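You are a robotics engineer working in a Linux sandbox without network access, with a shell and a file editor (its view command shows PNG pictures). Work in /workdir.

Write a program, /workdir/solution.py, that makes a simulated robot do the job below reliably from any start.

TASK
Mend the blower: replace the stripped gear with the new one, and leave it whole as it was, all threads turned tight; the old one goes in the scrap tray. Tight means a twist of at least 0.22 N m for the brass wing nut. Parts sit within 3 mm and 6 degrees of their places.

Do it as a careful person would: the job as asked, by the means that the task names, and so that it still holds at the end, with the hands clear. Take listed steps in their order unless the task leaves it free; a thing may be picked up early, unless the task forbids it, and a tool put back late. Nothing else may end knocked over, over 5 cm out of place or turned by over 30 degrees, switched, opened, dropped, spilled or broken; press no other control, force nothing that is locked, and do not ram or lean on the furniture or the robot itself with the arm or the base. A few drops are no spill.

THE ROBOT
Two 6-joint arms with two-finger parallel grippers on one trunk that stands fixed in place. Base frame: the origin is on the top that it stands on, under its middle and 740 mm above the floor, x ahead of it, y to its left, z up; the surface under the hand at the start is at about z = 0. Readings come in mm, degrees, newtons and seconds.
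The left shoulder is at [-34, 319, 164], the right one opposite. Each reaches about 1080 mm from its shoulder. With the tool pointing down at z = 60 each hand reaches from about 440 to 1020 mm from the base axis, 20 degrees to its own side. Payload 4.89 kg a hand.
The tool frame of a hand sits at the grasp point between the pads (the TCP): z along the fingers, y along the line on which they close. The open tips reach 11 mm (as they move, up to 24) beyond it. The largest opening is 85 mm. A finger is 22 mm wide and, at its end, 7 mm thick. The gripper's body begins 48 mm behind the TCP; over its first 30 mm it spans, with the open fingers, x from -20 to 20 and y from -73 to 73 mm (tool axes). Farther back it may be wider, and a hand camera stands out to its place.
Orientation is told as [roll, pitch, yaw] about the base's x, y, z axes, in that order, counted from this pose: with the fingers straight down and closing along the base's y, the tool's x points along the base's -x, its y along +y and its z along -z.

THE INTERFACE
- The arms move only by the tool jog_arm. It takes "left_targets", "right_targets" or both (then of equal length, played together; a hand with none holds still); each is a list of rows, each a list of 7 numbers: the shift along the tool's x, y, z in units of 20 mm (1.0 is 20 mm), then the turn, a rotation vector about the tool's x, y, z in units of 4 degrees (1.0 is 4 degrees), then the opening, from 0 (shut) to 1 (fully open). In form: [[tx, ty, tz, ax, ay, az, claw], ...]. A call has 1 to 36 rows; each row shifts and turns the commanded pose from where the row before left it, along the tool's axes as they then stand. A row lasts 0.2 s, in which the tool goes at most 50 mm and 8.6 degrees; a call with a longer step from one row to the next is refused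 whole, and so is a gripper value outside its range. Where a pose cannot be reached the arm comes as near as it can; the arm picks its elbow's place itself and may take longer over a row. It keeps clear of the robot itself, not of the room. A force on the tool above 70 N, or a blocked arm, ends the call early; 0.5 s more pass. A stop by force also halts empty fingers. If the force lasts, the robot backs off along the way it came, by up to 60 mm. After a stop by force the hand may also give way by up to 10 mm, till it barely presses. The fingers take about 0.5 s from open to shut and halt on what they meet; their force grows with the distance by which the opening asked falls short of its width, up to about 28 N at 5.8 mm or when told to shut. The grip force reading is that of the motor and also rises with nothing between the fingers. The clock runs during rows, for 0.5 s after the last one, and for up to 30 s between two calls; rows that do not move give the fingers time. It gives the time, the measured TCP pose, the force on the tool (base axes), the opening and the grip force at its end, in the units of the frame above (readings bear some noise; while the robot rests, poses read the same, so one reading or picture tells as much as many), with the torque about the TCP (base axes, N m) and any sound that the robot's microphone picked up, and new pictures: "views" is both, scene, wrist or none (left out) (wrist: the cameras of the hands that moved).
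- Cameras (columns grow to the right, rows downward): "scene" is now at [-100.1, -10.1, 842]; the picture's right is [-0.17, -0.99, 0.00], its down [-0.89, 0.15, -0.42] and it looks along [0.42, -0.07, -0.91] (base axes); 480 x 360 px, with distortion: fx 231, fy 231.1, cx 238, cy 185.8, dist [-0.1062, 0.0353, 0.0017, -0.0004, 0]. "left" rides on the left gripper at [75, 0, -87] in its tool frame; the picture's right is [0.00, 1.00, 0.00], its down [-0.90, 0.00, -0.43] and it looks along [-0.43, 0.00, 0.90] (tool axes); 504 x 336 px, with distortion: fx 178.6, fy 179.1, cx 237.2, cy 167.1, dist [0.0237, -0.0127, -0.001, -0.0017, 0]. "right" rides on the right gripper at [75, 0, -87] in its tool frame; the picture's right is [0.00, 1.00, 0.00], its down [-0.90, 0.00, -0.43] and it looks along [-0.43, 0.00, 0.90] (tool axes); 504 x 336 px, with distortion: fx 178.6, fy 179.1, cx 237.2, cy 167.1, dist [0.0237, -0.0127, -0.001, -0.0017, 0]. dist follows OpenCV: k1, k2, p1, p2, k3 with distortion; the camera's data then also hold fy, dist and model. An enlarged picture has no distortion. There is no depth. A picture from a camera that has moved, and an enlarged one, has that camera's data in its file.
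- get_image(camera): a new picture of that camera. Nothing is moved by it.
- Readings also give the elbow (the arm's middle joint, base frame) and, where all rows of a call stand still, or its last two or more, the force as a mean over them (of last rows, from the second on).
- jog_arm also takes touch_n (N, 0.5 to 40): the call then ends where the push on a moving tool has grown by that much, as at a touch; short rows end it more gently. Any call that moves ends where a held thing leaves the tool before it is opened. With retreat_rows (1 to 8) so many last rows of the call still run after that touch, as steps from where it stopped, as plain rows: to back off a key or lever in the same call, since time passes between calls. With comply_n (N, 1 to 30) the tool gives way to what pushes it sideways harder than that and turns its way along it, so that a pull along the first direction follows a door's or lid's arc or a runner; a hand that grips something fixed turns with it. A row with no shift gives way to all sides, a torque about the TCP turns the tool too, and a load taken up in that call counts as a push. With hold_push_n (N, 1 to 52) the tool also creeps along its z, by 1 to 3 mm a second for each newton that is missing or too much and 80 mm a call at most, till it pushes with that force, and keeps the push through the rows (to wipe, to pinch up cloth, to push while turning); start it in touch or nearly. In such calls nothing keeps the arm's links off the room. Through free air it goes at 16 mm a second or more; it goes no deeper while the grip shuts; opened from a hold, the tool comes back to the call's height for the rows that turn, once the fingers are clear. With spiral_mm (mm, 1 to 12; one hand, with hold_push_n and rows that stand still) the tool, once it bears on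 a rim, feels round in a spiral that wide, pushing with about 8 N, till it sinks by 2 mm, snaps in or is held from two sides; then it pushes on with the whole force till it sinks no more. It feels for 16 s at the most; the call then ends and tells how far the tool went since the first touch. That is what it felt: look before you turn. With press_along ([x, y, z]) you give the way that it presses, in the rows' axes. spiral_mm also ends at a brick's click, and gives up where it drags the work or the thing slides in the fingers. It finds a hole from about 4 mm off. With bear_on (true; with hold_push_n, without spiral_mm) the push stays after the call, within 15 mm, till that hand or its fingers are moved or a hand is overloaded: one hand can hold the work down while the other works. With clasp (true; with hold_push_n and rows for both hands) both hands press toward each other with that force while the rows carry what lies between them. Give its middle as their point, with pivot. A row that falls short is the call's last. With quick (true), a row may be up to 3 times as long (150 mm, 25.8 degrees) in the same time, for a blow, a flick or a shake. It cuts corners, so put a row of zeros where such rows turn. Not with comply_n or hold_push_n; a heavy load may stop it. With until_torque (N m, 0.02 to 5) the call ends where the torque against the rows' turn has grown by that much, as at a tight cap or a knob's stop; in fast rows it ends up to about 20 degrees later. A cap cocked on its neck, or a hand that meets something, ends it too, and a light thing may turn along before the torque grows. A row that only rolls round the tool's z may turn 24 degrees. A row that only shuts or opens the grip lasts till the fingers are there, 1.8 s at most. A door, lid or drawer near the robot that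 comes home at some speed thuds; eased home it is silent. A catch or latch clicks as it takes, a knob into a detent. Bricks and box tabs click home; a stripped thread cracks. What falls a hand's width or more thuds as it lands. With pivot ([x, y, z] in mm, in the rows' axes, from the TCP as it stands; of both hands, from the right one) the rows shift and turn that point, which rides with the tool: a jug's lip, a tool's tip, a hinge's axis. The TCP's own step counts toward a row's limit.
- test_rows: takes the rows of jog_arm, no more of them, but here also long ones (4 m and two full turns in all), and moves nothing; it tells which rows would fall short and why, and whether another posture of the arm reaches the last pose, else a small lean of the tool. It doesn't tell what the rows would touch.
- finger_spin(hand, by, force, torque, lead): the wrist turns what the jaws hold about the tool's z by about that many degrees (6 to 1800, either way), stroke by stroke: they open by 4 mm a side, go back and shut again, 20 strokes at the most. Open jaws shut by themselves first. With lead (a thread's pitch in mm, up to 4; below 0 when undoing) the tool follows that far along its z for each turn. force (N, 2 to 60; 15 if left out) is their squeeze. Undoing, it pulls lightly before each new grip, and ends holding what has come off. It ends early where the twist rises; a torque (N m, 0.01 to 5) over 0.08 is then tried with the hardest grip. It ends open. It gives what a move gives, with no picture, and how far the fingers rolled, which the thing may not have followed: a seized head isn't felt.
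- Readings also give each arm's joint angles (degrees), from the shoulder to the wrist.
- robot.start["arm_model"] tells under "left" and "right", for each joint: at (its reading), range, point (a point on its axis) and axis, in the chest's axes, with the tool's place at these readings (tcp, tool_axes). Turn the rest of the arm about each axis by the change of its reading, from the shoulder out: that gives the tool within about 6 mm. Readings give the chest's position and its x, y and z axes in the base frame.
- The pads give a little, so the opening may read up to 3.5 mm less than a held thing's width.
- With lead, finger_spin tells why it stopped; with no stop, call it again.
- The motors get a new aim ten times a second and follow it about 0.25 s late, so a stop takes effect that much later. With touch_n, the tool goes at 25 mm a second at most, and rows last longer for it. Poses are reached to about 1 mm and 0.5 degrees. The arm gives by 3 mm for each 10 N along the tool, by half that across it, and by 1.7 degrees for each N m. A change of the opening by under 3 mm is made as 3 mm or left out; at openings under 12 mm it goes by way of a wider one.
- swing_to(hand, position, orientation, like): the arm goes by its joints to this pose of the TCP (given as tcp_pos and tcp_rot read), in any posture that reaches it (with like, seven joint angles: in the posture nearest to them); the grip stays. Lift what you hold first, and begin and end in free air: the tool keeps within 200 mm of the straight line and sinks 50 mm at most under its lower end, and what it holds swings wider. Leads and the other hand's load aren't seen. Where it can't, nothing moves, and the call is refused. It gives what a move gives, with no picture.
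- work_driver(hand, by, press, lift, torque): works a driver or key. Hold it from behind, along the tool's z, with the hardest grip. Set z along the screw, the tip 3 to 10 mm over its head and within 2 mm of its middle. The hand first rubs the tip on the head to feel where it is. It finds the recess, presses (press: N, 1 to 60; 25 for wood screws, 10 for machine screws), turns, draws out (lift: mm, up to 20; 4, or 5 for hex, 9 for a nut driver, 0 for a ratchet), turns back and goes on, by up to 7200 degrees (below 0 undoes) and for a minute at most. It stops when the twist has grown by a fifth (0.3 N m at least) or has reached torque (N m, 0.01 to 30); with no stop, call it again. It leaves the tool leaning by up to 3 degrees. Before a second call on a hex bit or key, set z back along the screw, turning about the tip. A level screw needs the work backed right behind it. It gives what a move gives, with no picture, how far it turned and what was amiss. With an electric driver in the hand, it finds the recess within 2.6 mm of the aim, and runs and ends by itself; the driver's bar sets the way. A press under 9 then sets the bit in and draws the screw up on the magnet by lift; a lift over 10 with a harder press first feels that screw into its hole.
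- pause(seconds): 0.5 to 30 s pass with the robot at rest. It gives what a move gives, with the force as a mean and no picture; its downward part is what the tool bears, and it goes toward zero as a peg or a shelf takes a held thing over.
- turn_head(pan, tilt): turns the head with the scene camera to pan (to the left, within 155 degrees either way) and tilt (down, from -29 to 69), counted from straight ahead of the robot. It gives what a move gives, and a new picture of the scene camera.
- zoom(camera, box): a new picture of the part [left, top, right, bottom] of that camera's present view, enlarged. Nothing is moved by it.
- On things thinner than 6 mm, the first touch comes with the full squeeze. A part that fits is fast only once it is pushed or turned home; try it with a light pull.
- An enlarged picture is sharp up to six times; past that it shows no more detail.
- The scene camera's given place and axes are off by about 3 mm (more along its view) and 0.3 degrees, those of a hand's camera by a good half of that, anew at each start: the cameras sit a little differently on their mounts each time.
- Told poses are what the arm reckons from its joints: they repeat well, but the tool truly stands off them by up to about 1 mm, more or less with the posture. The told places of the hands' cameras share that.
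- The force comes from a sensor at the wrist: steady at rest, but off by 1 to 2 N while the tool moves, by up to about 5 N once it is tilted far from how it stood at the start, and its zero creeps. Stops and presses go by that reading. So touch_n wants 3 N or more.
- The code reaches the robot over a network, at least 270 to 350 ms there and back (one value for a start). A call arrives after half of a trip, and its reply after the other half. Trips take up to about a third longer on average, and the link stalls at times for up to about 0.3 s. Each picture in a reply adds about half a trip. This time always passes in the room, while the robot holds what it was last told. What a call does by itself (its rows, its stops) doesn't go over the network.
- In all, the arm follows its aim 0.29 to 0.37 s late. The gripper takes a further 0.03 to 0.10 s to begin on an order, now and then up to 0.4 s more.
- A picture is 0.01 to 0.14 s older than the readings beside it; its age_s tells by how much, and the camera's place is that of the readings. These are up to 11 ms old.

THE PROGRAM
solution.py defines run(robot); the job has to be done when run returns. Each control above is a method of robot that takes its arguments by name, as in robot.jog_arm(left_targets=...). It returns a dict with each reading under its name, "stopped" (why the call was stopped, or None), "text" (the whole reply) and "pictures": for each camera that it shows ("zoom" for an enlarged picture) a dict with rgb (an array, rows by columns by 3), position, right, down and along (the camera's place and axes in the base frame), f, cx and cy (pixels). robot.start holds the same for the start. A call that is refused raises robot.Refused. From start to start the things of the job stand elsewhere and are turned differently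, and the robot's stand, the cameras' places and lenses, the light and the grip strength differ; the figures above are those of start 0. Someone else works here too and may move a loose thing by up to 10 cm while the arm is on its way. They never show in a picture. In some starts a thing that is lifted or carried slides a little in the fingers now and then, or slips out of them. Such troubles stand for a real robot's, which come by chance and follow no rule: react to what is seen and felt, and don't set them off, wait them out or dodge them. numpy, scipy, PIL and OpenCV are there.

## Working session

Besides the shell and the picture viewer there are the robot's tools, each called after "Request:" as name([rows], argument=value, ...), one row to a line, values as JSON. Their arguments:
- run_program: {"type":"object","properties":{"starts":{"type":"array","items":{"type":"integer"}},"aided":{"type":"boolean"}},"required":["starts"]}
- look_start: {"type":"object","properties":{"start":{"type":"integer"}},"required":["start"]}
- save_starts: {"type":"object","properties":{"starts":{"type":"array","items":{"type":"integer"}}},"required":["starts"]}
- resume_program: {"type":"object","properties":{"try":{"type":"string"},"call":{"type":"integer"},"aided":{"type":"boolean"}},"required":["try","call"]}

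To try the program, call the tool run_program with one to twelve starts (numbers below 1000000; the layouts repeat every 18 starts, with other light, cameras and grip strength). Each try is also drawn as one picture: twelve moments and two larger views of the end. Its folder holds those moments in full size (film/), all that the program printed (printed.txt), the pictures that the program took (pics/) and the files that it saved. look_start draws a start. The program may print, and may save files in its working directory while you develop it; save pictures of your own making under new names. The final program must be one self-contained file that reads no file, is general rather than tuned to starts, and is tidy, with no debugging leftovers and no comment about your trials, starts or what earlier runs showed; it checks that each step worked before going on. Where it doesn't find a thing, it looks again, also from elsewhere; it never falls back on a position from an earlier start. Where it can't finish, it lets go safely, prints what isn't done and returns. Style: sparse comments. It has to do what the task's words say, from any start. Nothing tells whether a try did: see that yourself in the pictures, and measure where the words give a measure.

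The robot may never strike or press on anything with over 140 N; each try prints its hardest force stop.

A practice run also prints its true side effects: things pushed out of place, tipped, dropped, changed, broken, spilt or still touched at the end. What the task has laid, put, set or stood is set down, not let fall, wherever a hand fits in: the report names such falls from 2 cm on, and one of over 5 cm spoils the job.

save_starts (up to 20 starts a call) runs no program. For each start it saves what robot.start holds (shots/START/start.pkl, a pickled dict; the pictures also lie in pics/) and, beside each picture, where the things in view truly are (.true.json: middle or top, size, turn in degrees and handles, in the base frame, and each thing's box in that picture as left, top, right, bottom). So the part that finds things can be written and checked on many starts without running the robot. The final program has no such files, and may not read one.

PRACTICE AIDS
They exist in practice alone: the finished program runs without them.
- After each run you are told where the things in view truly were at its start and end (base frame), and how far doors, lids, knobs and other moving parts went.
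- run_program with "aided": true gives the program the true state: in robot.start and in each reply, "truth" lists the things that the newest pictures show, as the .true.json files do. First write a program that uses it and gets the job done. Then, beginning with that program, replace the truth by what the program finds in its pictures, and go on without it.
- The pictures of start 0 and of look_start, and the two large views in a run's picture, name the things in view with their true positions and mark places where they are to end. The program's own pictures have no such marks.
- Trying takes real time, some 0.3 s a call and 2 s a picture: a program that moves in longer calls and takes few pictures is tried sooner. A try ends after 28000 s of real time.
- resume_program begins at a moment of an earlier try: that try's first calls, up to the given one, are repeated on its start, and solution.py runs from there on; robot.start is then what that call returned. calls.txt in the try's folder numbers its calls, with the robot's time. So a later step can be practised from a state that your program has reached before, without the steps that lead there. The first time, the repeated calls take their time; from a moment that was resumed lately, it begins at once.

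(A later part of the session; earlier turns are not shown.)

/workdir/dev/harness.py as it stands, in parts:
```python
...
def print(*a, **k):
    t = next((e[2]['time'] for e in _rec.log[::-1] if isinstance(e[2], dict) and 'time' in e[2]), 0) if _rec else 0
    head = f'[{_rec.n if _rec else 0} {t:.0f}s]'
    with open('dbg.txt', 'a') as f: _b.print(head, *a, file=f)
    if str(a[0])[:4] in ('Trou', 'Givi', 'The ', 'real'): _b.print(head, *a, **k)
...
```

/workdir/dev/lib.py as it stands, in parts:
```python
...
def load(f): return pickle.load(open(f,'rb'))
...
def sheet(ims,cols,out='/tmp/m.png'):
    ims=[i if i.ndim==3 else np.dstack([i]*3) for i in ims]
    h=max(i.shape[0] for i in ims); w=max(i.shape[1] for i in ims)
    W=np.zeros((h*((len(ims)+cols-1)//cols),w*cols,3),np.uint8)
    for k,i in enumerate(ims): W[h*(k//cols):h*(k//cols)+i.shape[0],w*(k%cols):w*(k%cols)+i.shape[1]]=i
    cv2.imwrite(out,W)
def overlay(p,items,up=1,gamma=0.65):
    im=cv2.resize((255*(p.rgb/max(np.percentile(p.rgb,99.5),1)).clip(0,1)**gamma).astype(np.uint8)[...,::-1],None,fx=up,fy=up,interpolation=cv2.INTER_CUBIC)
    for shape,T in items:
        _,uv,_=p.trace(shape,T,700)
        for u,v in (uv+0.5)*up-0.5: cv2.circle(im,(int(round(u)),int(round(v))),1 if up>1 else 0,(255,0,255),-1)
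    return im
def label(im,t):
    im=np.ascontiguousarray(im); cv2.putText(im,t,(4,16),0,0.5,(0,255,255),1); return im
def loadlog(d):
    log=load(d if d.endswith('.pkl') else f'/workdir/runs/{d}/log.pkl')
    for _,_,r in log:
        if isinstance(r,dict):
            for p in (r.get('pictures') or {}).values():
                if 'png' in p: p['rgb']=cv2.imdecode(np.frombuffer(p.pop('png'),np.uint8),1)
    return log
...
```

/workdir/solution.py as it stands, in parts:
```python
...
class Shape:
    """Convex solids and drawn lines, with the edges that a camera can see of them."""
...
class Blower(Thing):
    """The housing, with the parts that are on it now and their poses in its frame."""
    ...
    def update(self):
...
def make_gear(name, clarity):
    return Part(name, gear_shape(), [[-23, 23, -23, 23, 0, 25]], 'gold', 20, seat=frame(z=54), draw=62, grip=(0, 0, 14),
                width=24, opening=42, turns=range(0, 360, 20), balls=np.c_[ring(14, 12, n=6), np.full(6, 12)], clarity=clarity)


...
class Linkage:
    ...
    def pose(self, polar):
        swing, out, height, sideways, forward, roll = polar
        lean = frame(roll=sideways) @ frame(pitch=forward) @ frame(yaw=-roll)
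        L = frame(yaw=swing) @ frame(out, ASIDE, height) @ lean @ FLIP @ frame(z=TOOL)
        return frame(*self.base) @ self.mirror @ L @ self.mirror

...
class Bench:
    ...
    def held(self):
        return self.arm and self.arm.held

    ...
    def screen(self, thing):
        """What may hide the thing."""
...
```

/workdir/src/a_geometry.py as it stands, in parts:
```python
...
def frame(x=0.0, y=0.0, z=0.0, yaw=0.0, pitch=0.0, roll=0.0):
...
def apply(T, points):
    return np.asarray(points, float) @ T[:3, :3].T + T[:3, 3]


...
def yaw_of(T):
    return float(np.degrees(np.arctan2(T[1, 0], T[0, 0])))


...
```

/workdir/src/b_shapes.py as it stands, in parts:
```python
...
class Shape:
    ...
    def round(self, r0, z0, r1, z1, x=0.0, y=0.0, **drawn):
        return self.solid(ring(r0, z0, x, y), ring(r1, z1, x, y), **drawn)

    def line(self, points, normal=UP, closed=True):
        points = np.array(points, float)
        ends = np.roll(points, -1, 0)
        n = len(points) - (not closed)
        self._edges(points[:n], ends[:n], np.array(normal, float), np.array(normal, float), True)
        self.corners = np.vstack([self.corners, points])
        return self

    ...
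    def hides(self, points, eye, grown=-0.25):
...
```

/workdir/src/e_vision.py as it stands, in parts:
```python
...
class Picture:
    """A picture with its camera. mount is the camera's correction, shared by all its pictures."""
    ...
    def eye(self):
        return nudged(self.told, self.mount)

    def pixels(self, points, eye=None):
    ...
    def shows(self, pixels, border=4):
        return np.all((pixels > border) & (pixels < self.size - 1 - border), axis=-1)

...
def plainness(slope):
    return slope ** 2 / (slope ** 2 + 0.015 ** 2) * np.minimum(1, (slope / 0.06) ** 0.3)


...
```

```bash
cd /workdir/dev && python - <<'E'
from lib import *
L=loadlog('015_start195')
for i in list(range(249,271))+list(range(280,296)):
    n,k,r=L[i]
    if 'left_moment' in r: print(i,n,r['left_tcp_pos'],r['left_tcp_rot'],r['left_ft_force'],r['left_moment'],r['left_finger_gap'],r['left_gripper_force'],[l for l in r['text'].split('\n') if 'sound' in l or 'heard' in l or 'micro' in l])
L=loadlog('015_start194')
for i in (173,174,298,299):
    r=L[i][2]; print(i,r['time'],r['left_tcp_pos'],r['left_finger_gap'],r['stopped'],r['text'].split('\n')[-3:], len(L[i][1]['left_targets']))
E
grep -h twists ../runs/015*/dbg.txt; grep  -h 'lowered\|in tray\|laid' ../runs/015*/dbg.txt | cut -c1-150
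```

```text
249 jog_arm [242.3, -133.4, 129.2] [0.1, 0.0, 31.8] [-0.4, -3.8, 2.4] [0.08, -0.04, 0.0] 41.5 22.6 []
250 jog_arm [242.4, -133.5, 129.2] [0.1, 0.0, 21.0] [-0.2, -1.0, 0.3] [0.04, -0.08, -0.13] 41.5 22.6 []
251 jog_arm [242.4, -133.6, 129.2] [0.1, 0.0, 18.5] [-0.5, -0.8, 0.5] [0.07, -0.06, 0.09] 41.5 22.6 []
252 jog_arm [242.4, -133.6, 129.2] [0.1, 0.0, 15.7] [0.5, -2.1, 0.5] [0.04, -0.06, 0.13] 41.5 22.6 []
253 jog_arm [242.4, -133.7, 129.2] [0.2, 0.0, 12.5] [-1.2, 0.1, 2.0] [0.28, -0.02, 0.2] 41.5 23.1 []
254 jog_arm [242.4, -133.7, 129.2] [0.2, 0.0, 11.2] [-0.4, -1.7, 0.1] [-0.09, -0.14, 0.12] 41.5 23.2 []
255 jog_arm [242.4, -133.7, 129.2] [0.2, 0.0, 8.3] [0.0, -1.6, 0.5] [0.37, 0.03, 0.19] 41.5 22.8 []
256 jog_arm [242.4, -133.7, 129.2] [0.3, 0.0, 6.6] [-0.6, -0.7, 0.8] [-0.14, -0.1, 0.24] 41.5 23.3 []
257 jog_arm [242.4, -133.8, 129.3] [0.3, 0.0, 5.4] [-1.2, 1.4, 2.8] [-0.1, -0.02, 0.28] 42.0 22.6 []
258 jog_arm [242.5, -133.8, 129.3] [0.3, 0.0, 3.7] [0.1, -2.3, 0.3] [-0.01, -0.15, 0.21] 42.0 22.8 []
259 jog_arm [242.5, -133.8, 129.3] [0.3, 0.0, 2.5] [0.4, -2.5, 0.3] [0.29, -0.04, 0.23] 42.0 22.7 []
260 jog_arm [242.5, -133.8, 129.3] [0.3, 0.0, 0.6] [-0.1, -0.6, 0.0] [0.06, -0.06, 0.21] 42.0 22.4 []
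261 jog_arm [242.6, -133.8, 129.3] [0.3, 0.0, -0.8] [0.4, -1.7, -0.1] [0.04, -0.08, 0.18] 42.0 23.0 []
262 jog_arm [242.6, -133.8, 129.2] [0.1, 0.0, -2.5] [-0.7, -0.5, 0.6] [0.01, -0.06, 0.24] 42.0 23.1 []
263 jog_arm [242.7, -133.8, 129.2] [0.1, 0.0, -3.8] [-0.6, 0.3, 1.8] [0.22, -0.06, 0.17] 42.0 22.5 []
264 jog_arm [242.7, -133.9, 129.2] [0.1, 0.0, -5.3] [0.5, -2.1, 0.0] [0.18, -0.04, 0.14] 41.5 22.6 []
265 jog_arm [242.7, -133.9, 129.1] [0.2, 0.0, -8.5] [-0.7, -0.8, 0.3] [0.08, -0.06, 0.14] 41.5 21.7 []
266 jog_arm [243.1, -134.1, 129.3] [0.2, -0.1, -11.6] [-0.2, -1.5, 0.5] [0.17, -0.1, 0.08] 41.2 20.7 []
267 jog_arm [243.1, -134.2, 129.4] [0.2, -0.1, -14.8] [-0.2, -0.9, 0.9] [0.15, -0.06, 0.03] 40.8 19.8 []
268 jog_arm [243.1, -134.1, 129.4] [0.1, -0.1, -17.8] [-0.7, -4.5, 0.3] [0.07, -0.12, 0.04] 40.0 18.7 []
269 jog_arm [242.9, -134.1, 129.5] [-0.1, -0.2, -21.0] [0.1, -4.7, 0.0] [0.03, -0.02, -0.05] 39.1 21.4 []
270 jog_arm [242.6, -133.3, 129.1] [0.3, 0.0, -21.0] [-0.7, -0.8, 0.5] [0.09, -0.1, 0.0] 48.8 0.1 []
280 jog_arm [242.4, -133.6, 129.4] [-0.3, -0.2, 6.0] [-1.8, -2.6, 4.9] [-0.14, -0.06, 0.07] 41.5 22.4 []
281 jog_arm [242.4, -133.6, 129.4] [-0.2, -0.3, 5.4] [0.1, -2.2, 0.3] [0.09, -0.08, -0.29] 41.5 22.9 []
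282 jog_arm [242.8, -133.7, 129.6] [-0.2, -0.3, 3.3] [-0.2, -1.3, 0.1] [-0.13, -0.1, 0.26] 42.0 22.3 []
283 jog_arm [242.8, -133.8, 129.6] [-0.1, -0.3, 1.6] [-1.0, 0.2, 1.5] [-0.13, -0.09, 0.3] 42.0 22.6 []
284 jog_arm [242.9, -133.8, 129.6] [-0.1, -0.3, 0.3] [-0.8, 0.3, 0.9] [-0.17, -0.01, 0.3] 42.0 22.3 []
285 jog_arm [242.9, -133.8, 129.6] [-0.1, -0.3, -1.4] [-0.2, -1.1, 0.1] [-0.1, -0.11, 0.21] 42.0 22.5 []
286 jog_arm [242.9, -133.8, 129.6] [-0.1, -0.3, -2.7] [-0.4, -1.3, 0.3] [0.29, -0.1, 0.21] 42.0 22.6 []
287 jog_arm [243.0, -133.9, 129.5] [0.0, -0.3, -4.5] [0.2, -2.3, 0.3] [0.1, -0.13, 0.17] 42.0 22.7 []
288 jog_arm [243.0, -133.9, 129.5] [0.0, -0.3, -5.8] [-1.1, -0.2, 0.1] [-0.18, -0.12, 0.1] 42.0 23.1 []
289 jog_arm [243.0, -134.0, 129.5] [0.1, -0.4, -9.0] [-0.4, -1.1, 0.2] [0.24, -0.12, 0.12] 41.5 22.2 []
290 jog_arm [242.9, -133.9, 129.4] [-0.3, -0.4, -12.0] [-1.1, 0.4, 1.1] [-0.03, -0.08, 0.08] 41.2 21.9 []
291 jog_arm [242.9, -134.0, 129.4] [-0.3, -0.4, -15.1] [-0.4, -2.0, 0.5] [0.05, -0.16, 0.0] 40.8 20.7 []
292 jog_arm [242.9, -134.0, 129.4] [-0.3, -0.4, -18.4] [-0.4, -2.2, -0.1] [0.07, -0.14, 0.0] 40.4 19.3 []
293 jog_arm [242.9, -134.1, 129.5] [-0.3, -0.4, -21.3] [-1.1, 0.6, 0.9] [-0.16, -0.1, -0.15] 39.6 22.2 []
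294 jog_arm [242.9, -134.1, 129.5] [-0.3, -0.4, -24.1] [-0.6, -1.5, 0.1] [0.16, -0.15, -0.1] 38.9 20.3 []
295 jog_arm [242.8, -132.9, 129.3] [-0.3, -0.5, -24.2] [-0.8, -0.3, 0.2] [0.02, -0.11, -0.01] 48.4 0.1 []
173 393.7 [443.9, 116.7, 31.2] 26.1 None ['chest position: [-0.1, 0.1, 163.9]', 'chest axes: [[1.0, 0.0, 0.0], [0.0, 1.0, 0.0], [0.0, 0.0, 1.0]]', 'head pan, tilt: [0.1, 65.9]'] 1
174 395.7 [443.4, 116.8, 115.6] 0.0 stopped in row 7 (left hand): the held thing left the tool; the commanded pose is now the measured one ['chest axes: [[1.0, 0.0, 0.0], [0.0, 1.0, 0.0], [0.0, 0.0, 1.0]]', 'head pan, tilt: [0.1, 65.9]', 'stopped in row 7 (left hand): the held thing left the tool; the commanded pose is now the measured one'] 7
298 686.8 [345.1, -40.6, 27.7] 19.9 None ['chest position: [-0.1, 0.1, 163.9]', 'chest axes: [[1.0, 0.0, 0.0], [0.0, 1.0, 0.0], [0.0, 0.0, 1.0]]', 'head pan, tilt: [0.1, 65.9]'] 1
299 688.3 [344.7, -40.2, 83.7] 0.0 stopped in row 5 (left hand): the held thing left the tool; the commanded pose is now the measured one ['chest axes: [[1.0, 0.0, 0.0], [0.0, 1.0, 0.0], [0.0, 0.0, 1.0]]', 'head pan, tilt: [0.1, 65.9]', 'stopped in row 5 (left hand): the held thing left the tool; the commanded pose is now the measured one'] 7
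[271 618s]   twists [0.   0.05 0.1  0.17 0.14 0.19 0.23 0.24 0.21 0.41 0.35] -0.02 41.9
[269 607s]   twists [0.   0.12 0.14 0.14 0.27 0.25 0.31 0.32] 0.02 41.6
[261 622s]   twists [0.   0.07 0.08 0.15 0.02 0.18 0.1  0.23 0.35 0.44] 0.0 41.6
[258 609s]   twists [0.   0.07 0.1  0.11 0.13 0.25 0.08 0.15 0.15 0.38 0.27 0.28 0.41 0.26 0.44 0.32] 0.01 42.0
[286 664s]   twists [0.   0.08 0.07 0.08 0.23 0.14 0.21 0.18 0.25 0.27 0.34 0.35] 0.01 41.7
[37 67s]   laid crank 2.0
[91 220s]   laid wing nut 0.6
[109 257s]   laid cover 1.9
[144 327s]   in tray -0.0
[168 374s]   lowered new gear 63.56 [ 0.3  0.4 -0.9] [-0.04  0.05  0.  ] [ -9.2    0.55 -62.89  -0.05   0.11  -0.1 ]
[170 380s]   lowered new gear 52.26 [ 1.1 -4.1 -2. ] [-0.21  0.04 -0.02] [ -8.65   0.38 -51.55   0.18  -0.39   0.1 ]
[172 388s]   lowered new gear 1.66 [-1.2  3.1  5.4] [-0.09  0.   -0.01] [-4.21 -0.04 -1.06  0.39  2.81  0.21]
[195 428s]   lowered cover 43.46 [ 0.2  0.6 -2.6] [-0.07  0.02 -0.01] [  0.03   0.13 -43.46  -0.11   0.13   0.03]
[197 434s]   lowered cover 43.36 [ 0.3  0.4 -2.7] [-0.04  0.04 -0.01] [  0.13   0.14 -43.36  -0.12  -0.07   0.13]
[199 441s]   lowered cover 1.36 [ 0.3 -0.1 -2.4] [0.02 0.03 0.  ] [ 1.52 -0.1  -1.35 -0.11 -0.17  0.13]
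[223 480s]   lowered wing nut 0.18 [0.6 0.4 0.7] [-0.05  0.03 -0.02] [-0.12 -0.03 -0.18 -0.19 -0.   -0.46]
[292 653s]   lowered crank 14.72 [ 0.1  0.5 -0.8] [ 0.    0.01 -0.04] [ -0.39   0.24 -14.73   0.22  -0.13  -0.18]
[294 658s]   lowered crank 1.72 [ 0.   0.4 -2.2] [0.   0.02 0.  ] [-0.03 -0.18 -1.72  0.02  0.07 -0.08]
[36 66s]   laid crank 1.6
[102 236s]   laid wing nut -0.1
[120 272s]   laid cover 0.8
[141 313s]   in tray 0.4
[163 361s]   lowered new gear 21.26 [ 1.9  0.3 -1.2] [-0.04  0.08  0.  ] [ -0.33  -0.8  -21.26  -0.27   0.22  -0.28]
[165 367s]   lowered new gear 7.26 [ 1.6  0.2 -1.5] [-0.04  0.02  0.  ] [ 0.04 -0.58 -7.26 -0.17  0.02 -0.28]
[167 375s]   lowered new gear 0.06 [ 0.8  0.8 -1. ] [-0.14  0.14  0.02] [ 0.11 -0.91 -0.06 -0.48  0.52  1.52]
[195 419s]   lowered cover 41.01 [ 1.   0.2 -1.8] [-0.05  0.08  0.02] [ -0.17   0.64 -41.01   0.02  -0.01  -0.12]
[197 428s]   lowered cover 0.51 [ 0.7  0.6 -1.7] [-0.08  0.11  0.02] [-0.18  0.71 -0.51  0.22 -0.11 -0.13]
[221 467s]   lowered wing nut 3.82 [1.1 0.9 0.6] [-0.12  0.07  0.04] [-0.52 -0.07 -3.82  0.11 -0.3   0.02]
[223 472s]   lowered wing nut -1.28 [0.5 1.2 1.8] [-0.1   0.03  0.03] [-0.22  0.37  1.27  0.01 -0.41 -0.17]
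[294 650s]   lowered crank 16.44 [0.6 0.8 0. ] [-0.09  0.07  0.02] [  0.29  -0.09 -16.44  -0.24   0.12  -0.05]
[296 656s]   lowered crank 15.14 [ 1.8 -0.9  1.5] [-0.03 -0.01  0.  ] [  0.83  -0.7  -15.14  -0.14   0.02   0.25]
[298 663s]   lowered crank 0.44 [0.1 0.5 1.1] [-0.08  0.01  0.02] [ 1.2  -1.35 -0.44 -0.33 -0.08  1.45]
[37 68s]   laid crank 1.3
[85 207s]   laid wing nut 0.2
[105 248s]   laid cover 0.9
[127 296s]   in tray 1.0
[160 366s]   lowered new gear 35.99 [-0.8 -0.9 -1.5] [ 0.06 -0.02  0.  ] [ -0.28   0.18 -35.99   0.2   -0.08  -0.18]
[162 373s]   lowered new gear 13.69 [-3.9 -0.4 -2.2] [ 0.08  0.07 -0.01] [ -1.07   0.03 -13.7    0.2   -0.08  -0.18]
[164 380s]   lowered new gear 10.49 [-0.2 -0.9 -1.9] [ 0.08 -0.05 -0.01] [ -0.88  -0.76 -10.5   -0.6   -0.08   0.62]
[166 386s]   lowered new gear -0.11 [-0.5 -0.3 -1.4] [ 0.03 -0.09  0.01] [-1.73 -0.72  0.09 -0.8  -0.18  0.52]
[192 441s]   lowered cover -0.27 [ 0.  -0.3 -2. ] [ 0.07 -0.05  0.02] [-0.11 -0.19  0.27 -0.26 -0.14 -0.22]
[214 480s]   lowered wing nut -1.45 [ 0.3 -0.7  1.3] [0.   0.   0.01] [ 0.06 -0.04  1.46 -0.16 -0.05 -0.25]
[285 664s]   lowered crank 13.77 [-0.2 -0.6  1.2] [ 0.13  0.   -0.01] [  0.49   0.38 -13.77   0.35  -0.28   0.32]
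[287 669s]   lowered crank -0.33 [ 0.5 -0.5  1. ] [0.04 0.07 0.01] [ 0.5   0.1   0.33  0.35 -0.08  0.32]
[40 77s]   laid crank 0.1
[91 223s]   laid wing nut -0.7
[111 268s]   laid cover 0.4
[131 315s]   in tray 1.1
[152 360s]   lowered new gear 0.21 [ 0.3 -0.3 -0.8] [0.04 0.05 0.  ] [-0.67  0.23 -0.2  -0.2   0.09  0.26]
[181 423s]   lowered cover 0.25 [ 0.  -0.1 -1.6] [-0.02 -0.01  0.  ] [-0.22  0.35 -0.25 -0.08 -0.21 -0.16]
[205 464s]   lowered wing nut -0.55 [ 0.5 -0.9  1. ] [0.15 0.01 0.02] [-0.1   0.1   0.56 -0.34  0.1  -0.37]
[282 654s]   lowered crank -0.62 [0.  0.  1.4] [0.01 0.   0.01] [ 0.35  0.44  0.62 -0.04 -0.17  0.25]
[40 74s]   laid crank 0.6
[90 221s]   laid wing nut -0.8
[108 259s]   laid cover 0.3
[132 310s]   in tray 0.9
[156 356s]   lowered new gear 62.29 [-0.2  0.1 -1.3] [ 0.02 -0.01  0.  ] [ -7.83  -0.13 -61.8   -0.3   -0.06  -0.08]
[158 362s]   lowered new gear 62.19 [-0.4 -0.4 -1.2] [ 0.07 -0.03  0.01] [ -7.81   0.1  -61.7   -0.31   0.24  -0.18]
[160 371s]   lowered new gear 0.09 [-0.4 -0.2 -1.1] [ 0.05 -0.02  0.01] [-4.   -0.23  0.44 -0.12 -1.06 -0.27]
[213 470s]   lowered cover 0.45 [-0.1 -0.3 -1.9] [ 0.04 -0.03  0.  ] [-0.41 -0.19 -0.45 -0.02 -0.19  0.04]
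[237 511s]   lowered wing nut -1.53 [-0.5 -0.1  0.7] [ 0.02 -0.03  0.  ] [ 0.31 -0.4   1.53 -0.11  0.04  0.32]
[325 735s]   lowered crank 14.38 [0.  1.3 0.4] [0.09 0.04 0.  ] [  0.1    0.35 -14.38   0.13  -0.04  -0.18]
[327 742s]   lowered crank -0.02 [-0.2  1.5  0.8] [0.01 0.   0.  ] [ 0.4   0.14  0.02 -0.17  0.26 -0.18]
[46 84s]   laid crank 0.2
[99 229s]   laid wing nut -0.6
[119 269s]   laid cover 0.1
[140 310s]   in tray 0.9
[160 350s]   lowered new gear 19.32 [ 0.3 -1.  -1.6] [ 0.03 -0.05 -0.01] [ -0.43   0.6  -19.33   0.04   0.05  -0.16]
[162 356s]   lowered new gear 0.12 [ 0.4 -0.3 -1.7] [ 0.03 -0.02  0.01] [-0.38  0.07 -0.13 -0.26 -0.05 -0.26]
[187 403s]   lowered cover 0.36 [ 0.  -0.6 -1.8] [ 0.04 -0.01  0.  ] [ 0.42  0.3  -0.35 -0.07 -0.32  0.14]
[209 440s]   lowered wing nut 4.28 [ 0.  -4.3 -1.6] [-0.01  0.05  0.  ] [ 0.04  0.86 -4.26  0.21 -0.21  0.01]
[211 445s]   lowered wing nut -1.62 [-0.3 -0.8  1. ] [ 0.   -0.09  0.04] [ 1.39  0.62  1.65 -0.09  0.1  -0.38]
```

```bash
cd /workdir/dev && grep -h -A1 'held new gear' ../runs/015*/dbg.txt | grep 'sight blower'; grep 'mount' ../runs/015*/dbg.txt; grep -B3 -A12 'choose new gear' ../runs/015_start188/dbg.txt | cut -c1-200; python - <<'E'
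from lib import *
import re
ims=[]
LAY=load('lay.pkl')
for s in (188,194,183,189,191,195):
    L=loadlog(f'015_start{s}'); txt=open(f'../runs/015_start{s}/dbg.txt').read().split('\n')
    i=[int(b[1:].split()[0]) for a,b in zip(txt,txt[1:]) if 'held new gear' in a and 'sight blower' in b][0]
    p=Picture(L[i][2]['pictures']['zoom'])
    ims.append(label(overlay(p,[]),f'{s} {i}'))
sheet(ims,3)
E
```

```text
[164 366s]   sight blower [-4.14 -0.26  0.53 -0.02 -0.04  0.11] 0.33
[159 348s]   sight blower [ 1.1  -0.31  0.04 -0.02 -0.1   0.27] 0.47
[157 357s]   sight blower [-2.8   0.64  0.01 -0.   -0.01 -0.  ] 0.44
[149 347s]   sight blower [-1.28  0.04  0.21  0.04 -0.01  0.18] 0.42
[151 347s]   sight blower [-4.17  0.03 -0.22  0.    0.07 -0.26] 0.39
[157 339s]   sight blower [-0.78  0.09  0.37  0.04  0.    0.08] 0.43
../runs/015_start183/dbg.txt:[20 34s] mount left [-0.93  0.41  1.19 -0.24  0.07  0.07] [0.52, 0.54, 0.51] [173.76   1.77   0.58] -86.66 0.14
../runs/015_start183/dbg.txt:[123 284s] mount right [ 0.13  0.09 -2.05 -0.34  0.08  0.05] [0.32, 0.33, 0.33] [173.77   2.34  -0.53] -86.73 0.06
../runs/015_start183/dbg.txt:[261 600s]   stroke 180 [0.2 0.4 0. ] [ 0.01  0.04 -0.1 ] [173.7   2.7 130.4] 41.9 stopped in row 5 (left hand): the torque grew by the amount asked; the commanded pose is now the measured one
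../runs/015_start188/dbg.txt:[20 35s] mount right [ 0.98 -0.59  0.15 -0.21  0.02  0.01] [0.63, 0.53, 0.46] [336.73 158.26  -0.07] -110.14 0.09
../runs/015_start188/dbg.txt:[261 590s]   stroke 180 [0.9 0.9 1.4] [-0.1   0.08 -0.15] [337.4 158.1 130.8] 41.9 stopped in row 11 (right hand): the torque grew by the amount asked; the commanded pose is now the measured one
../runs/015_start189/dbg.txt:[20 33s] mount right [-0.07 -1.06  1.59 -0.32 -0.06 -0.05] [0.41, 0.51, 0.5] [ 302.23 -248.66    0.61] -134.47 0.09
../runs/015_start189/dbg.txt:[141 326s] mount left [-0.94  1.13 -1.28 -0.01  0.09 -0.18] [0.58, 0.56, 0.55] [ 202.6  -371.37   -0.6 ] 3.73 0.02
../runs/015_start189/dbg.txt:[252 607s]   stroke 180 [ 0.4 -0.2  0.2] [ 0.03  0.16 -0.09] [ 302.9 -249.2  128.3] 41.6 stopped in row 13 (left hand): the torque grew by the amount asked; the commanded pose is now the measured one
../runs/015_start191/dbg.txt:[24 43s] mount left [ 1.2   0.42 -0.38 -0.06  0.16  0.03] [0.51, 0.54, 0.5] [ 250.62 -278.44   -0.42] -107.02 0.11
../runs/015_start191/dbg.txt:[243 582s]   stroke 180 [1.1 0.1 0.9] [-0.05  0.13 -0.1 ] [ 250.5 -278.1  129.8] 42.0 stopped in row 8 (left hand): the torque grew by the amount asked; the commanded pose is now the measured one
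../runs/015_start194/dbg.txt:[22 40s] mount left [-2.27 -0.67 -0.95 -0.12  0.06  0.03] [0.45, 0.56, 0.46] [ 192.21 -210.1    -0.36] -36.45 0.13
../runs/015_start194/dbg.txt:[275 645s]   stroke 180 [-0.1  0.4  0.6] [ 0.01  0.02 -0.11] [ 191.9 -210.2  128.4] 41.7 stopped in row 25 (left hand): the torque grew by the amount asked; the commanded pose is now the measured one
../runs/015_start195/dbg.txt:[29 52s] mount left [-0.43  0.58 -3.85 -0.09  0.27  0.12] [0.35, 0.49, 0.33] [ 242.11 -134.28   -0.16] -48.26 0.21
../runs/015_start195/dbg.txt:[250 576s]   stroke 180 [-0.2 -1.   0.3] [ 0.04 -0.08 -0.13] [ 242.4 -133.5  129.2] 41.5 stopped in row 3 (left hand): the torque grew by the amount asked; the commanded pose is now the measured one
../runs/015_start195/dbg.txt:[281 631s]   stroke 154 [ 0.1 -2.2  0.3] [ 0.09 -0.08 -0.29] [ 242.4 -133.6  129.4] 41.5 stopped in row 2 (left hand): the torque grew by the amount asked; the commanded pose is now the measured one
../runs/015_start195/dbg.txt:[306 676s]   stroke 153 [-0.9  0.2  1.7] [ 0.03 -0.1  -0.26] [ 241.7 -133.9  129.9] 41.5 stopped in row 2 (left hand): the torque grew by the amount asked; the commanded pose is now the measured one
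../runs/015_start195/dbg.txt:[331 721s]   stroke 152 [-0.8 -0.5  0.7] [ 0.07 -0.13 -0.29] [ 241.4 -133.7  130.1] 41.5 stopped in row 2 (left hand): the torque grew by the amount asked; the commanded pose is now the measured one
../runs/015_start195/dbg.txt:[358 768s]   stroke 150 [-1.1 -0.5  0.9] [ 0.01 -0.12 -0.3 ] [ 242.3 -133.6  129.8] 41.5 stopped in row 2 (left hand): the torque grew by the amount asked; the commanded pose is now the measured one
../runs/015_start195/dbg.txt:[386 818s]   stroke 149 [-1.  -0.8  1.2] [ 0.07 -0.15 -0.31] [ 241.  -133.7  129.2] 41.5 stopped in row 2 (left hand): the torque grew by the amount asked; the commanded pose is now the measured one
[138 303s]   sight scrap tray [-5.37 -2.83  0.01 -0.08  0.1  -0.38] 0.6
[141 313s]   in tray 0.4
[144 317s]   sight scrap tray [-0.26  0.15 -0.01 -0.02  0.2   0.04] 0.63
[144 317s] choose new gear blower ('right', 340, 0, 0)
[145 317s]   go right [ 360. -304.  123.] [ -4. 292. 202.   0.  -0.   9.] 2 127
[148 328s]   sight new gear [-0.57 -1.14  0.08 -0.02 -0.04 -0.25] 0.51
[151 334s]   sight new gear [ 0.09  0.11  0.29 -0.01 -0.03  0.07] 0.51
[153 338s]   gripped new gear 23.6 [0.8 0.4 0.5] [-0.01  0.1   0.01] [-0.22 -0.29  0.16  0.4  -0.12  0.1 ]
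[155 341s]   held new gear [ 0.59  0.16 -0.76 -0.25 -0.33 -0.33] 0.57 0 0 0 23.6
[156 341s]   go right [337. 159. 177.] [ 53. 629. 255.  -0.   0. -17.] 4 240
[158 348s]   held new gear [ 0.17  0.05 -0.3   0.14  0.31  0.02] 0.6 0 0 0 23.6
[159 348s]   sight blower [ 1.1  -0.31  0.04 -0.02 -0.1   0.27] 0.47
[163 361s]   lowered new gear 21.26 [ 1.9  0.3 -1.2] [-0.04  0.08  0.  ] [ -0.33  -0.8  -21.26  -0.27   0.22  -0.28]
[164 365s]   rock  543.9]
right joints allow a turn about the tool's z of: [190.0, -150.0]
chest position: [0.0, -0.1, 163.8]
```

View /tmp/m.png

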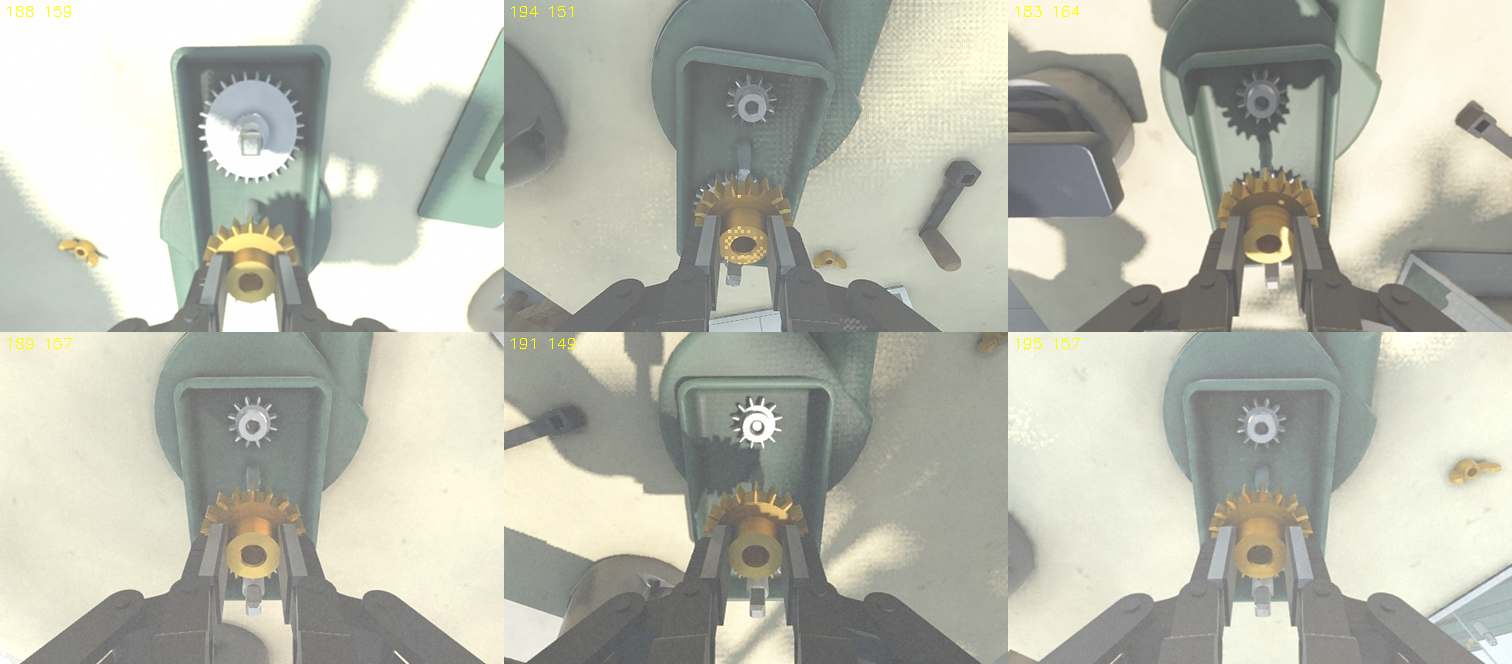

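```bash
cd /workdir/dev && cat > harvest.py <<'E'
"""harvest.py RUN... : replay logs with their own solution.py and keep what each sighting worked on."""
import sys, os, pickle, glob, io, contextlib, numpy as np
for d in sys.argv[1:]:
    d=os.path.basename(d.rstrip('/')); os.makedirs('/tmp/h',exist_ok=True); os.chdir('/tmp/h')
    src=open(f'/workdir/runs/{d}/solution.py').read()
    G={}; exec(src,G); G['REPLAY']=(f'/workdir/runs/{d}/log.pkl',10**6)
    out=[]; B=G['Bench']; last={}
    look=B.look
    def look2(self,thing,pose,margin):
        p=look(self,thing,pose,margin); last['p']=p; last['mount']=p.mount.copy(); return p
    B.look=look2
    def wrapit(name):
        f=getattr(B,name)
        def g(self,*a,**k):
            thing=a[0] if a else self.held
            rec=dict(kind=name,name=thing.name,arm=self.arm.name,args=a[1:],prior=thing.pose.copy() if thing.pose is not None else None,calibrated=self.arm.calibrated,
                     parts={p.name:l.copy() for p,l in self.blower.parts.items()},held=self.held and self.held.name,
                     hold=None if self.arm.hold is None else self.arm.hold.copy(),bracket=self.arm.bracket,blower=self.blower.pose.copy(),gap=self.arm.gap)
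            try: return f(self,*a,**k)
            finally:
                p=last['p']; n=G['_rec'].n
                rec.update(n=n,data=G['_rec'].log[n][2]['pictures']['zoom'].copy(),mount=last['mount'],solids=p.screen.solids,pose=thing.pose.copy(),hold2=None if self.arm.hold is None else self.arm.hold.copy())
                out.append(rec)
        setattr(B,name,g)
    for n in ('sight','sight_on_blower','sight_held'): wrapit(n)
    class R:
        class Refused(Exception): pass
        start=None
    with contextlib.redirect_stdout(io.StringIO()): G['run'](R)
    pickle.dump(out,open(f'/workdir/dev/h/{d}.pkl','wb')); print(d,len(out))
E
mkdir -p h; cat >> lib.py <<'E'
def sightings(pattern='*'):
    for f in sorted(glob.glob(f'/workdir/dev/h/{pattern}.pkl')):
        recs=load(f)
        for r in recs:
            r['run']=f.split('/')[-1][:-4]; sc=Shape(); sc.solids=r['solids']; r['pic']=Picture(r['data'],r['mount'],sc)
        yield from recs
def part_named(n): return {'cover':make_cover,'wing nut':make_nut,'crank':make_crank}.get(n,lambda:make_gear(n,.5))()
def blower_of(r): return Blower({part_named(n):l for n,l in r['parts'].items()})
E
(python harvest.py ../runs/015_start18* & python harvest.py ../runs/015_start19*; wait); cat shapefit.py | head -60
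```

```text
015_start183 57
015_start188 54
015_start189 57
015_start191 54
015_start194 60
015_start195 55
import sys, pickle
for f in ('a_geometry','b_shapes'): exec(open(f'/workdir/src/{f}.py').read())
def load(f): return pickle.load(open(f,'rb'))
def camT(pic):
    T=np.eye(4); T[:3,:3]=Rotation.from_matrix(np.c_[pic['right'],pic['down'],pic['along']]).as_matrix(); T[:3,3]=pic['position']; return T
def proj(pic,C,P):
    q=apply(inv(C),P); x,y=q[:,0]/q[:,2],q[:,1]/q[:,2]
    if 'dist' in pic:
        k1,k2,p1,p2,k3=pic['dist']; r2=x*x+y*y; f=1+k1*r2+k2*r2*r2
        x,y=x*f+2*p1*x*y+p2*(r2+2*x*x), y*f+p1*(r2+2*y*y)+2*p2*x*y
    return np.c_[pic['f']*x+pic['cx'], pic.get('fy',pic['f'])*y+pic['cy']]
def feat(pic):
    if 'feat' not in pic:
        L=np.log(pic['rgb'].astype(np.float32)+15)
        pic['feat']=cv2.GaussianBlur(np.dstack([L.mean(2),1.5*(L[...,0]-L[...,1]),1.2*(L[...,2]-L[...,1])]),(0,0),0.9)
    return pic['feat']
def peaks(pic,uv,n,rng):
    F=feat(pic); t=np.c_[-n[:,1],n[:,0]]; k=np.arange(-rng-2,rng+3)
    prof=0
    for s in (-2,0,2):
        xy=(uv[:,None]+n[:,None]*k[None,:,None]+t[:,None]*s).astype(np.float32)
        prof=prof+cv2.remap(F,xy[...,0],xy[...,1],cv2.INTER_LINEAR,borderMode=cv2.BORDER_REPLICATE)/3
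    g=np.linalg.norm(prof[:,2:]-prof[:,:-2],axis=2)/2
    a,b,c=g[:,:-2],g[:,1:-1],g[:,2:]
    ispk=(b>a)&(b>=c)
    off=k[2:-2]+0.5*(a-c)/np.minimum(a-2*b+c,-1e-9)*ispk
    return off, ispk*b*b/(b*b+0.015**2)*np.minimum(1,(b/0.06)**0.3)
def draw(pic,C,shape,T,up=2,pts=True):
    im=cv2.resize((255*(pic['rgb']/max(np.percentile(pic['rgb'],99.5),1)).clip(0,1)**0.65).astype(np.uint8)[...,::-1],None,fx=up,fy=up,interpolation=cv2.INTER_CUBIC)
    P,_=shape.seen_from(apply(inv(T),C[:3,3]),900)
    for u,v in (proj(pic,C,apply(T,P))+0.5)*up-0.5:
        if abs(u)<1e4 and abs(v)<1e4: cv2.circle(im,(int(round(u)),int(round(v))),1 if up>1 else 0,(255,0,255),-1)
    return im
def sheet(ims,cols,out='/tmp/m.png'):
    h=max(i.shape[0] for i in ims); w=max(i.shape[1] for i in ims)
    W=np.zeros((h*((len(ims)+cols-1)//cols),w*cols,3),np.uint8)
    for k,i in enumerate(ims): W[h*(k//cols):h*(k//cols)+i.shape[0],w*(k%cols):w*(k%cols)+i.shape[1]]=i
    cv2.imwrite(out,W)
def seg_samples(shape,eye,count):
    P,D=shape.seen_from(eye,count); e=shape.edges; d=e[:,3:6]-e[:,:3]; L2=np.maximum((d*d).sum(1),1e-9)
    t=np.clip(np.einsum('nmk,mk->nm',P[:,None]-e[None,:,:3],d)/L2,0,1)
    dist=np.linalg.norm(e[None,:,:3]+t[...,None]*d-P[:,None],axis=2); k=dist.argmin(1)
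    return k,t[np.arange(len(k)),k],D
def fit(obs,x,sig,sigmas=(12,8,6,4,3,2,1.5,1.2,1.2),verbose=True):
    """obs: list of (pic, camkey, fn(x)->(shape,T)); x dict of params; sig dict of the free ones."""
    keys=list(sig); x0=dict(x); x=dict(x)
    cam=lambda x,pic,c: nudged(camT(pic),np.array([x.get(f'{c}{i}',0) for i in range(6)]))
    for s in sigmas:
        S=[]
        for pic,c,fn in obs:
            sh,T=fn(x); C=cam(x,pic,c); k,t,D=seg_samples(sh,apply(inv(T),C[:3,3]),500)
            at=lambda sh,k=k,t=t: sh.edges[k,:3]+t[:,None]*(sh.edges[k,3:6]-sh.edges[k,:3])
            uv=proj(pic,C,apply(T,at(sh))); tg=unit(proj(pic,C,apply(T,at(sh)+0.1*D))-uv); n=np.c_[tg[:,1],-tg[:,0]]
            H,W=pic['rgb'].shape[:2]; ok=(uv[:,0]>4)&(uv[:,0]<W-5)&(uv[:,1]>4)&(uv[:,1]<H-5)
            off,st=peaks(pic,uv,n,int(3*s)+1); S.append((at,uv,n,off,st*ok[:,None]))
        J=np.zeros((sum(len(q[1]) for q in S),len(keys)))
        for j,key in enumerate(keys):
            y=dict(x); y[key]=y.get(key,0)+0.01; cache={}; col=[]
            for (pic,c,fn),(at,uv,n,_,_) in zip(obs,S):
                if fn not in cache: cache[fn]=fn(y)
```

```bash
cd /workdir/dev && cat > t_open.py <<'E'
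from lib import *
S=list(sightings())
def truth(r):
    good=[q['pose'] for q in S if q['run']==r['run'] and q['arm']==r['arm'] and q['kind']=='sight' and q['name']=='blower' and q['calibrated'] and 'cover' in q['parts']]
    good=good or [q['pose'] for q in S if q['run']==r['run'] and q['kind']=='sight' and q['name']=='blower' and q['calibrated'] and 'cover' in q['parts']]
    P=np.median([np.r_[T[:3,3],yaw_of(T)] for T in good],0); return frame(*P)
OPEN=[r for r in S if r['kind']=='sight' and r['name']=='blower' and 'cover' not in r['parts'] and r['calibrated']]
if __name__=='__main__':
    K=4; xs=np.arange(-120,115,1/K); ys=np.arange(-85,95,1/K); X,Y=np.meshgrid(xs,ys); ims=[]
    for z in (82,66,45,79):
        acc=0; wt=0
        for r in OPEN:
            if r['held']=='cover': continue
            p=r['pic']; T=truth(r); P=apply(T,np.dstack([X,Y,np.full(X.shape,z)])); uv=p.pixels(P).astype(np.float32)
            g=np.sqrt(sum((cv2.Sobel(p.layers,cv2.CV_32F,*o,ksize=3)/8)**2 for o in((1,0),(0,1))).sum(2))
            e=cv2.remap(plainness(g),uv,None,cv2.INTER_LINEAR); ok=p.shows(uv)
            hid=p.screen.hides(P[::4,::4].reshape(-1,3),p.eye[:3,3],1.2).reshape(P[::4,::4].shape[:2]); ok&=~cv2.resize(np.uint8(hid),X.shape[::-1],interpolation=cv2.INTER_NEAREST).astype(bool)
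            acc=acc+e*ok; wt=wt+ok
        im=cv2.cvtColor(np.uint8(255*acc/np.maximum(wt,3)),cv2.COLOR_GRAY2BGR)
        for v in range(-120,115,10): cv2.line(im,((v+120)*K,0),((v+120)*K,8 if v%50 else 20),(0,255,255))
        for v in range(-80,95,10): cv2.line(im,(0,(v+85)*K),(8 if v%50 else 20,(v+85)*K),(0,255,255))
        ims.append(label(im,f'     z={z}'))
        if z==82:
            m=acc/np.maximum(wt,3)
            a=m[np.abs(ys)<25].mean(0); print('x',[(round(xs[i],2),round(a[i],2)) for i in range(1,len(xs)-1) if a[i]>a[i-1] and a[i]>=a[i+1] and a[i]>.3])
            a=m[:,(xs>-40)&(xs<60)].mean(1); print('y',[(round(ys[i],2),round(a[i],2)) for i in range(1,len(ys)-1) if a[i]>a[i-1] and a[i]>=a[i+1] and a[i]>.3])
    sheet(ims,2); print(len(OPEN))
E
python t_open.py
```

```text
x [(np.float64(-72.0), np.float64(0.41)), (np.float64(-69.0), np.float64(0.65)), (np.float64(-67.25), np.float64(0.75)), (np.float64(-61.5), np.float64(0.89)), (np.float64(-51.75), np.float64(0.53)), (np.float64(-46.0), np.float64(0.59)), (np.float64(-42.75), np.float64(0.62)), (np.float64(-41.0), np.float64(0.61)), (np.float64(-38.0), np.float64(0.65)), (np.float64(-35.75), np.float64(0.66)), (np.float64(-30.0), np.float64(0.63)), (np.float64(-25.5), np.float64(0.6)), (np.float64(-23.0), np.float64(0.55)), (np.float64(-19.0), np.float64(0.56)), (np.float64(-12.5), np.float64(0.59)), (np.float64(-10.0), np.float64(0.57)), (np.float64(-7.5), np.float64(0.58)), (np.float64(-2.25), np.float64(0.59)), (np.float64(-1.0), np.float64(0.59)), (np.float64(5.75), np.float64(0.64)), (np.float64(12.75), np.float64(0.71)), (np.float64(18.0), np.float64(0.7)), (np.float64(24.75), np.float64(0.48)), (np.float64(30.75), np.float64(0.51)), (np.float64(35.0), np.float64(0.47)), (np.float64(36.5), np.float64(0.48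)), (np.float64(37.0), np.float64(0.48)), (np.float64(39.75), np.float64(0.42)), (np.float64(40.25), np.float64(0.43)), (np.float64(45.0), np.float64(0.5)), (np.float64(49.0), np.float64(0.54)), (np.float64(52.0), np.float64(0.5)), (np.float64(57.5), np.float64(0.44)), (np.float64(60.25), np.float64(0.46)), (np.float64(61.5), np.float64(0.47)), (np.float64(65.0), np.float64(0.48)), (np.float64(71.25), np.float64(0.53)), (np.float64(72.25), np.float64(0.54)), (np.float64(75.75), np.float64(0.47)), (np.float64(80.75), np.float64(0.42)), (np.float64(82.0), np.float64(0.41)), (np.float64(89.0), np.float64(0.55)), (np.float64(101.25), np.float64(0.7)), (np.float64(104.0), np.float64(0.72)), (np.float64(106.0), np.float64(0.88)), (np.float64(112.75), np.float64(0.32)), (np.float64(113.75), np.float64(0.32))]
y [(np.float64(-59.5), np.float64(0.35)), (np.float64(-51.0), np.float64(0.39)), (np.float64(-47.75), np.float64(0.9)), (np.float64(-43.25), np.float64(0.81)), (np.float64(-34.25), np.float64(0.62)), (np.float64(-31.0), np.float64(0.47)), (np.float64(-25.25), np.float64(0.37)), (np.float64(-21.25), np.float64(0.41)), (np.float64(-14.25), np.float64(0.54)), (np.float64(-11.25), np.float64(0.65)), (np.float64(-7.5), np.float64(0.63)), (np.float64(-4.75), np.float64(0.71)), (np.float64(4.25), np.float64(0.72)), (np.float64(7.75), np.float64(0.64)), (np.float64(10.75), np.float64(0.63)), (np.float64(14.0), np.float64(0.52)), (np.float64(17.5), np.float64(0.51)), (np.float64(21.5), np.float64(0.44)), (np.float64(30.25), np.float64(0.58)), (np.float64(31.25), np.float64(0.58)), (np.float64(38.25), np.float64(0.54)), (np.float64(43.0), np.float64(0.81)), (np.float64(47.75), np.float64(0.88)), (np.float64(56.0), np.float64(0.3)), (np.float64(57.0), np.float64(0.3)), (np.float64(58.0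), np.float64(0.3)), (np.float64(59.5), np.float64(0.31)), (np.float64(67.0), np.float64(0.34)), (np.float64(68.0), np.float64(0.35))]
24
```

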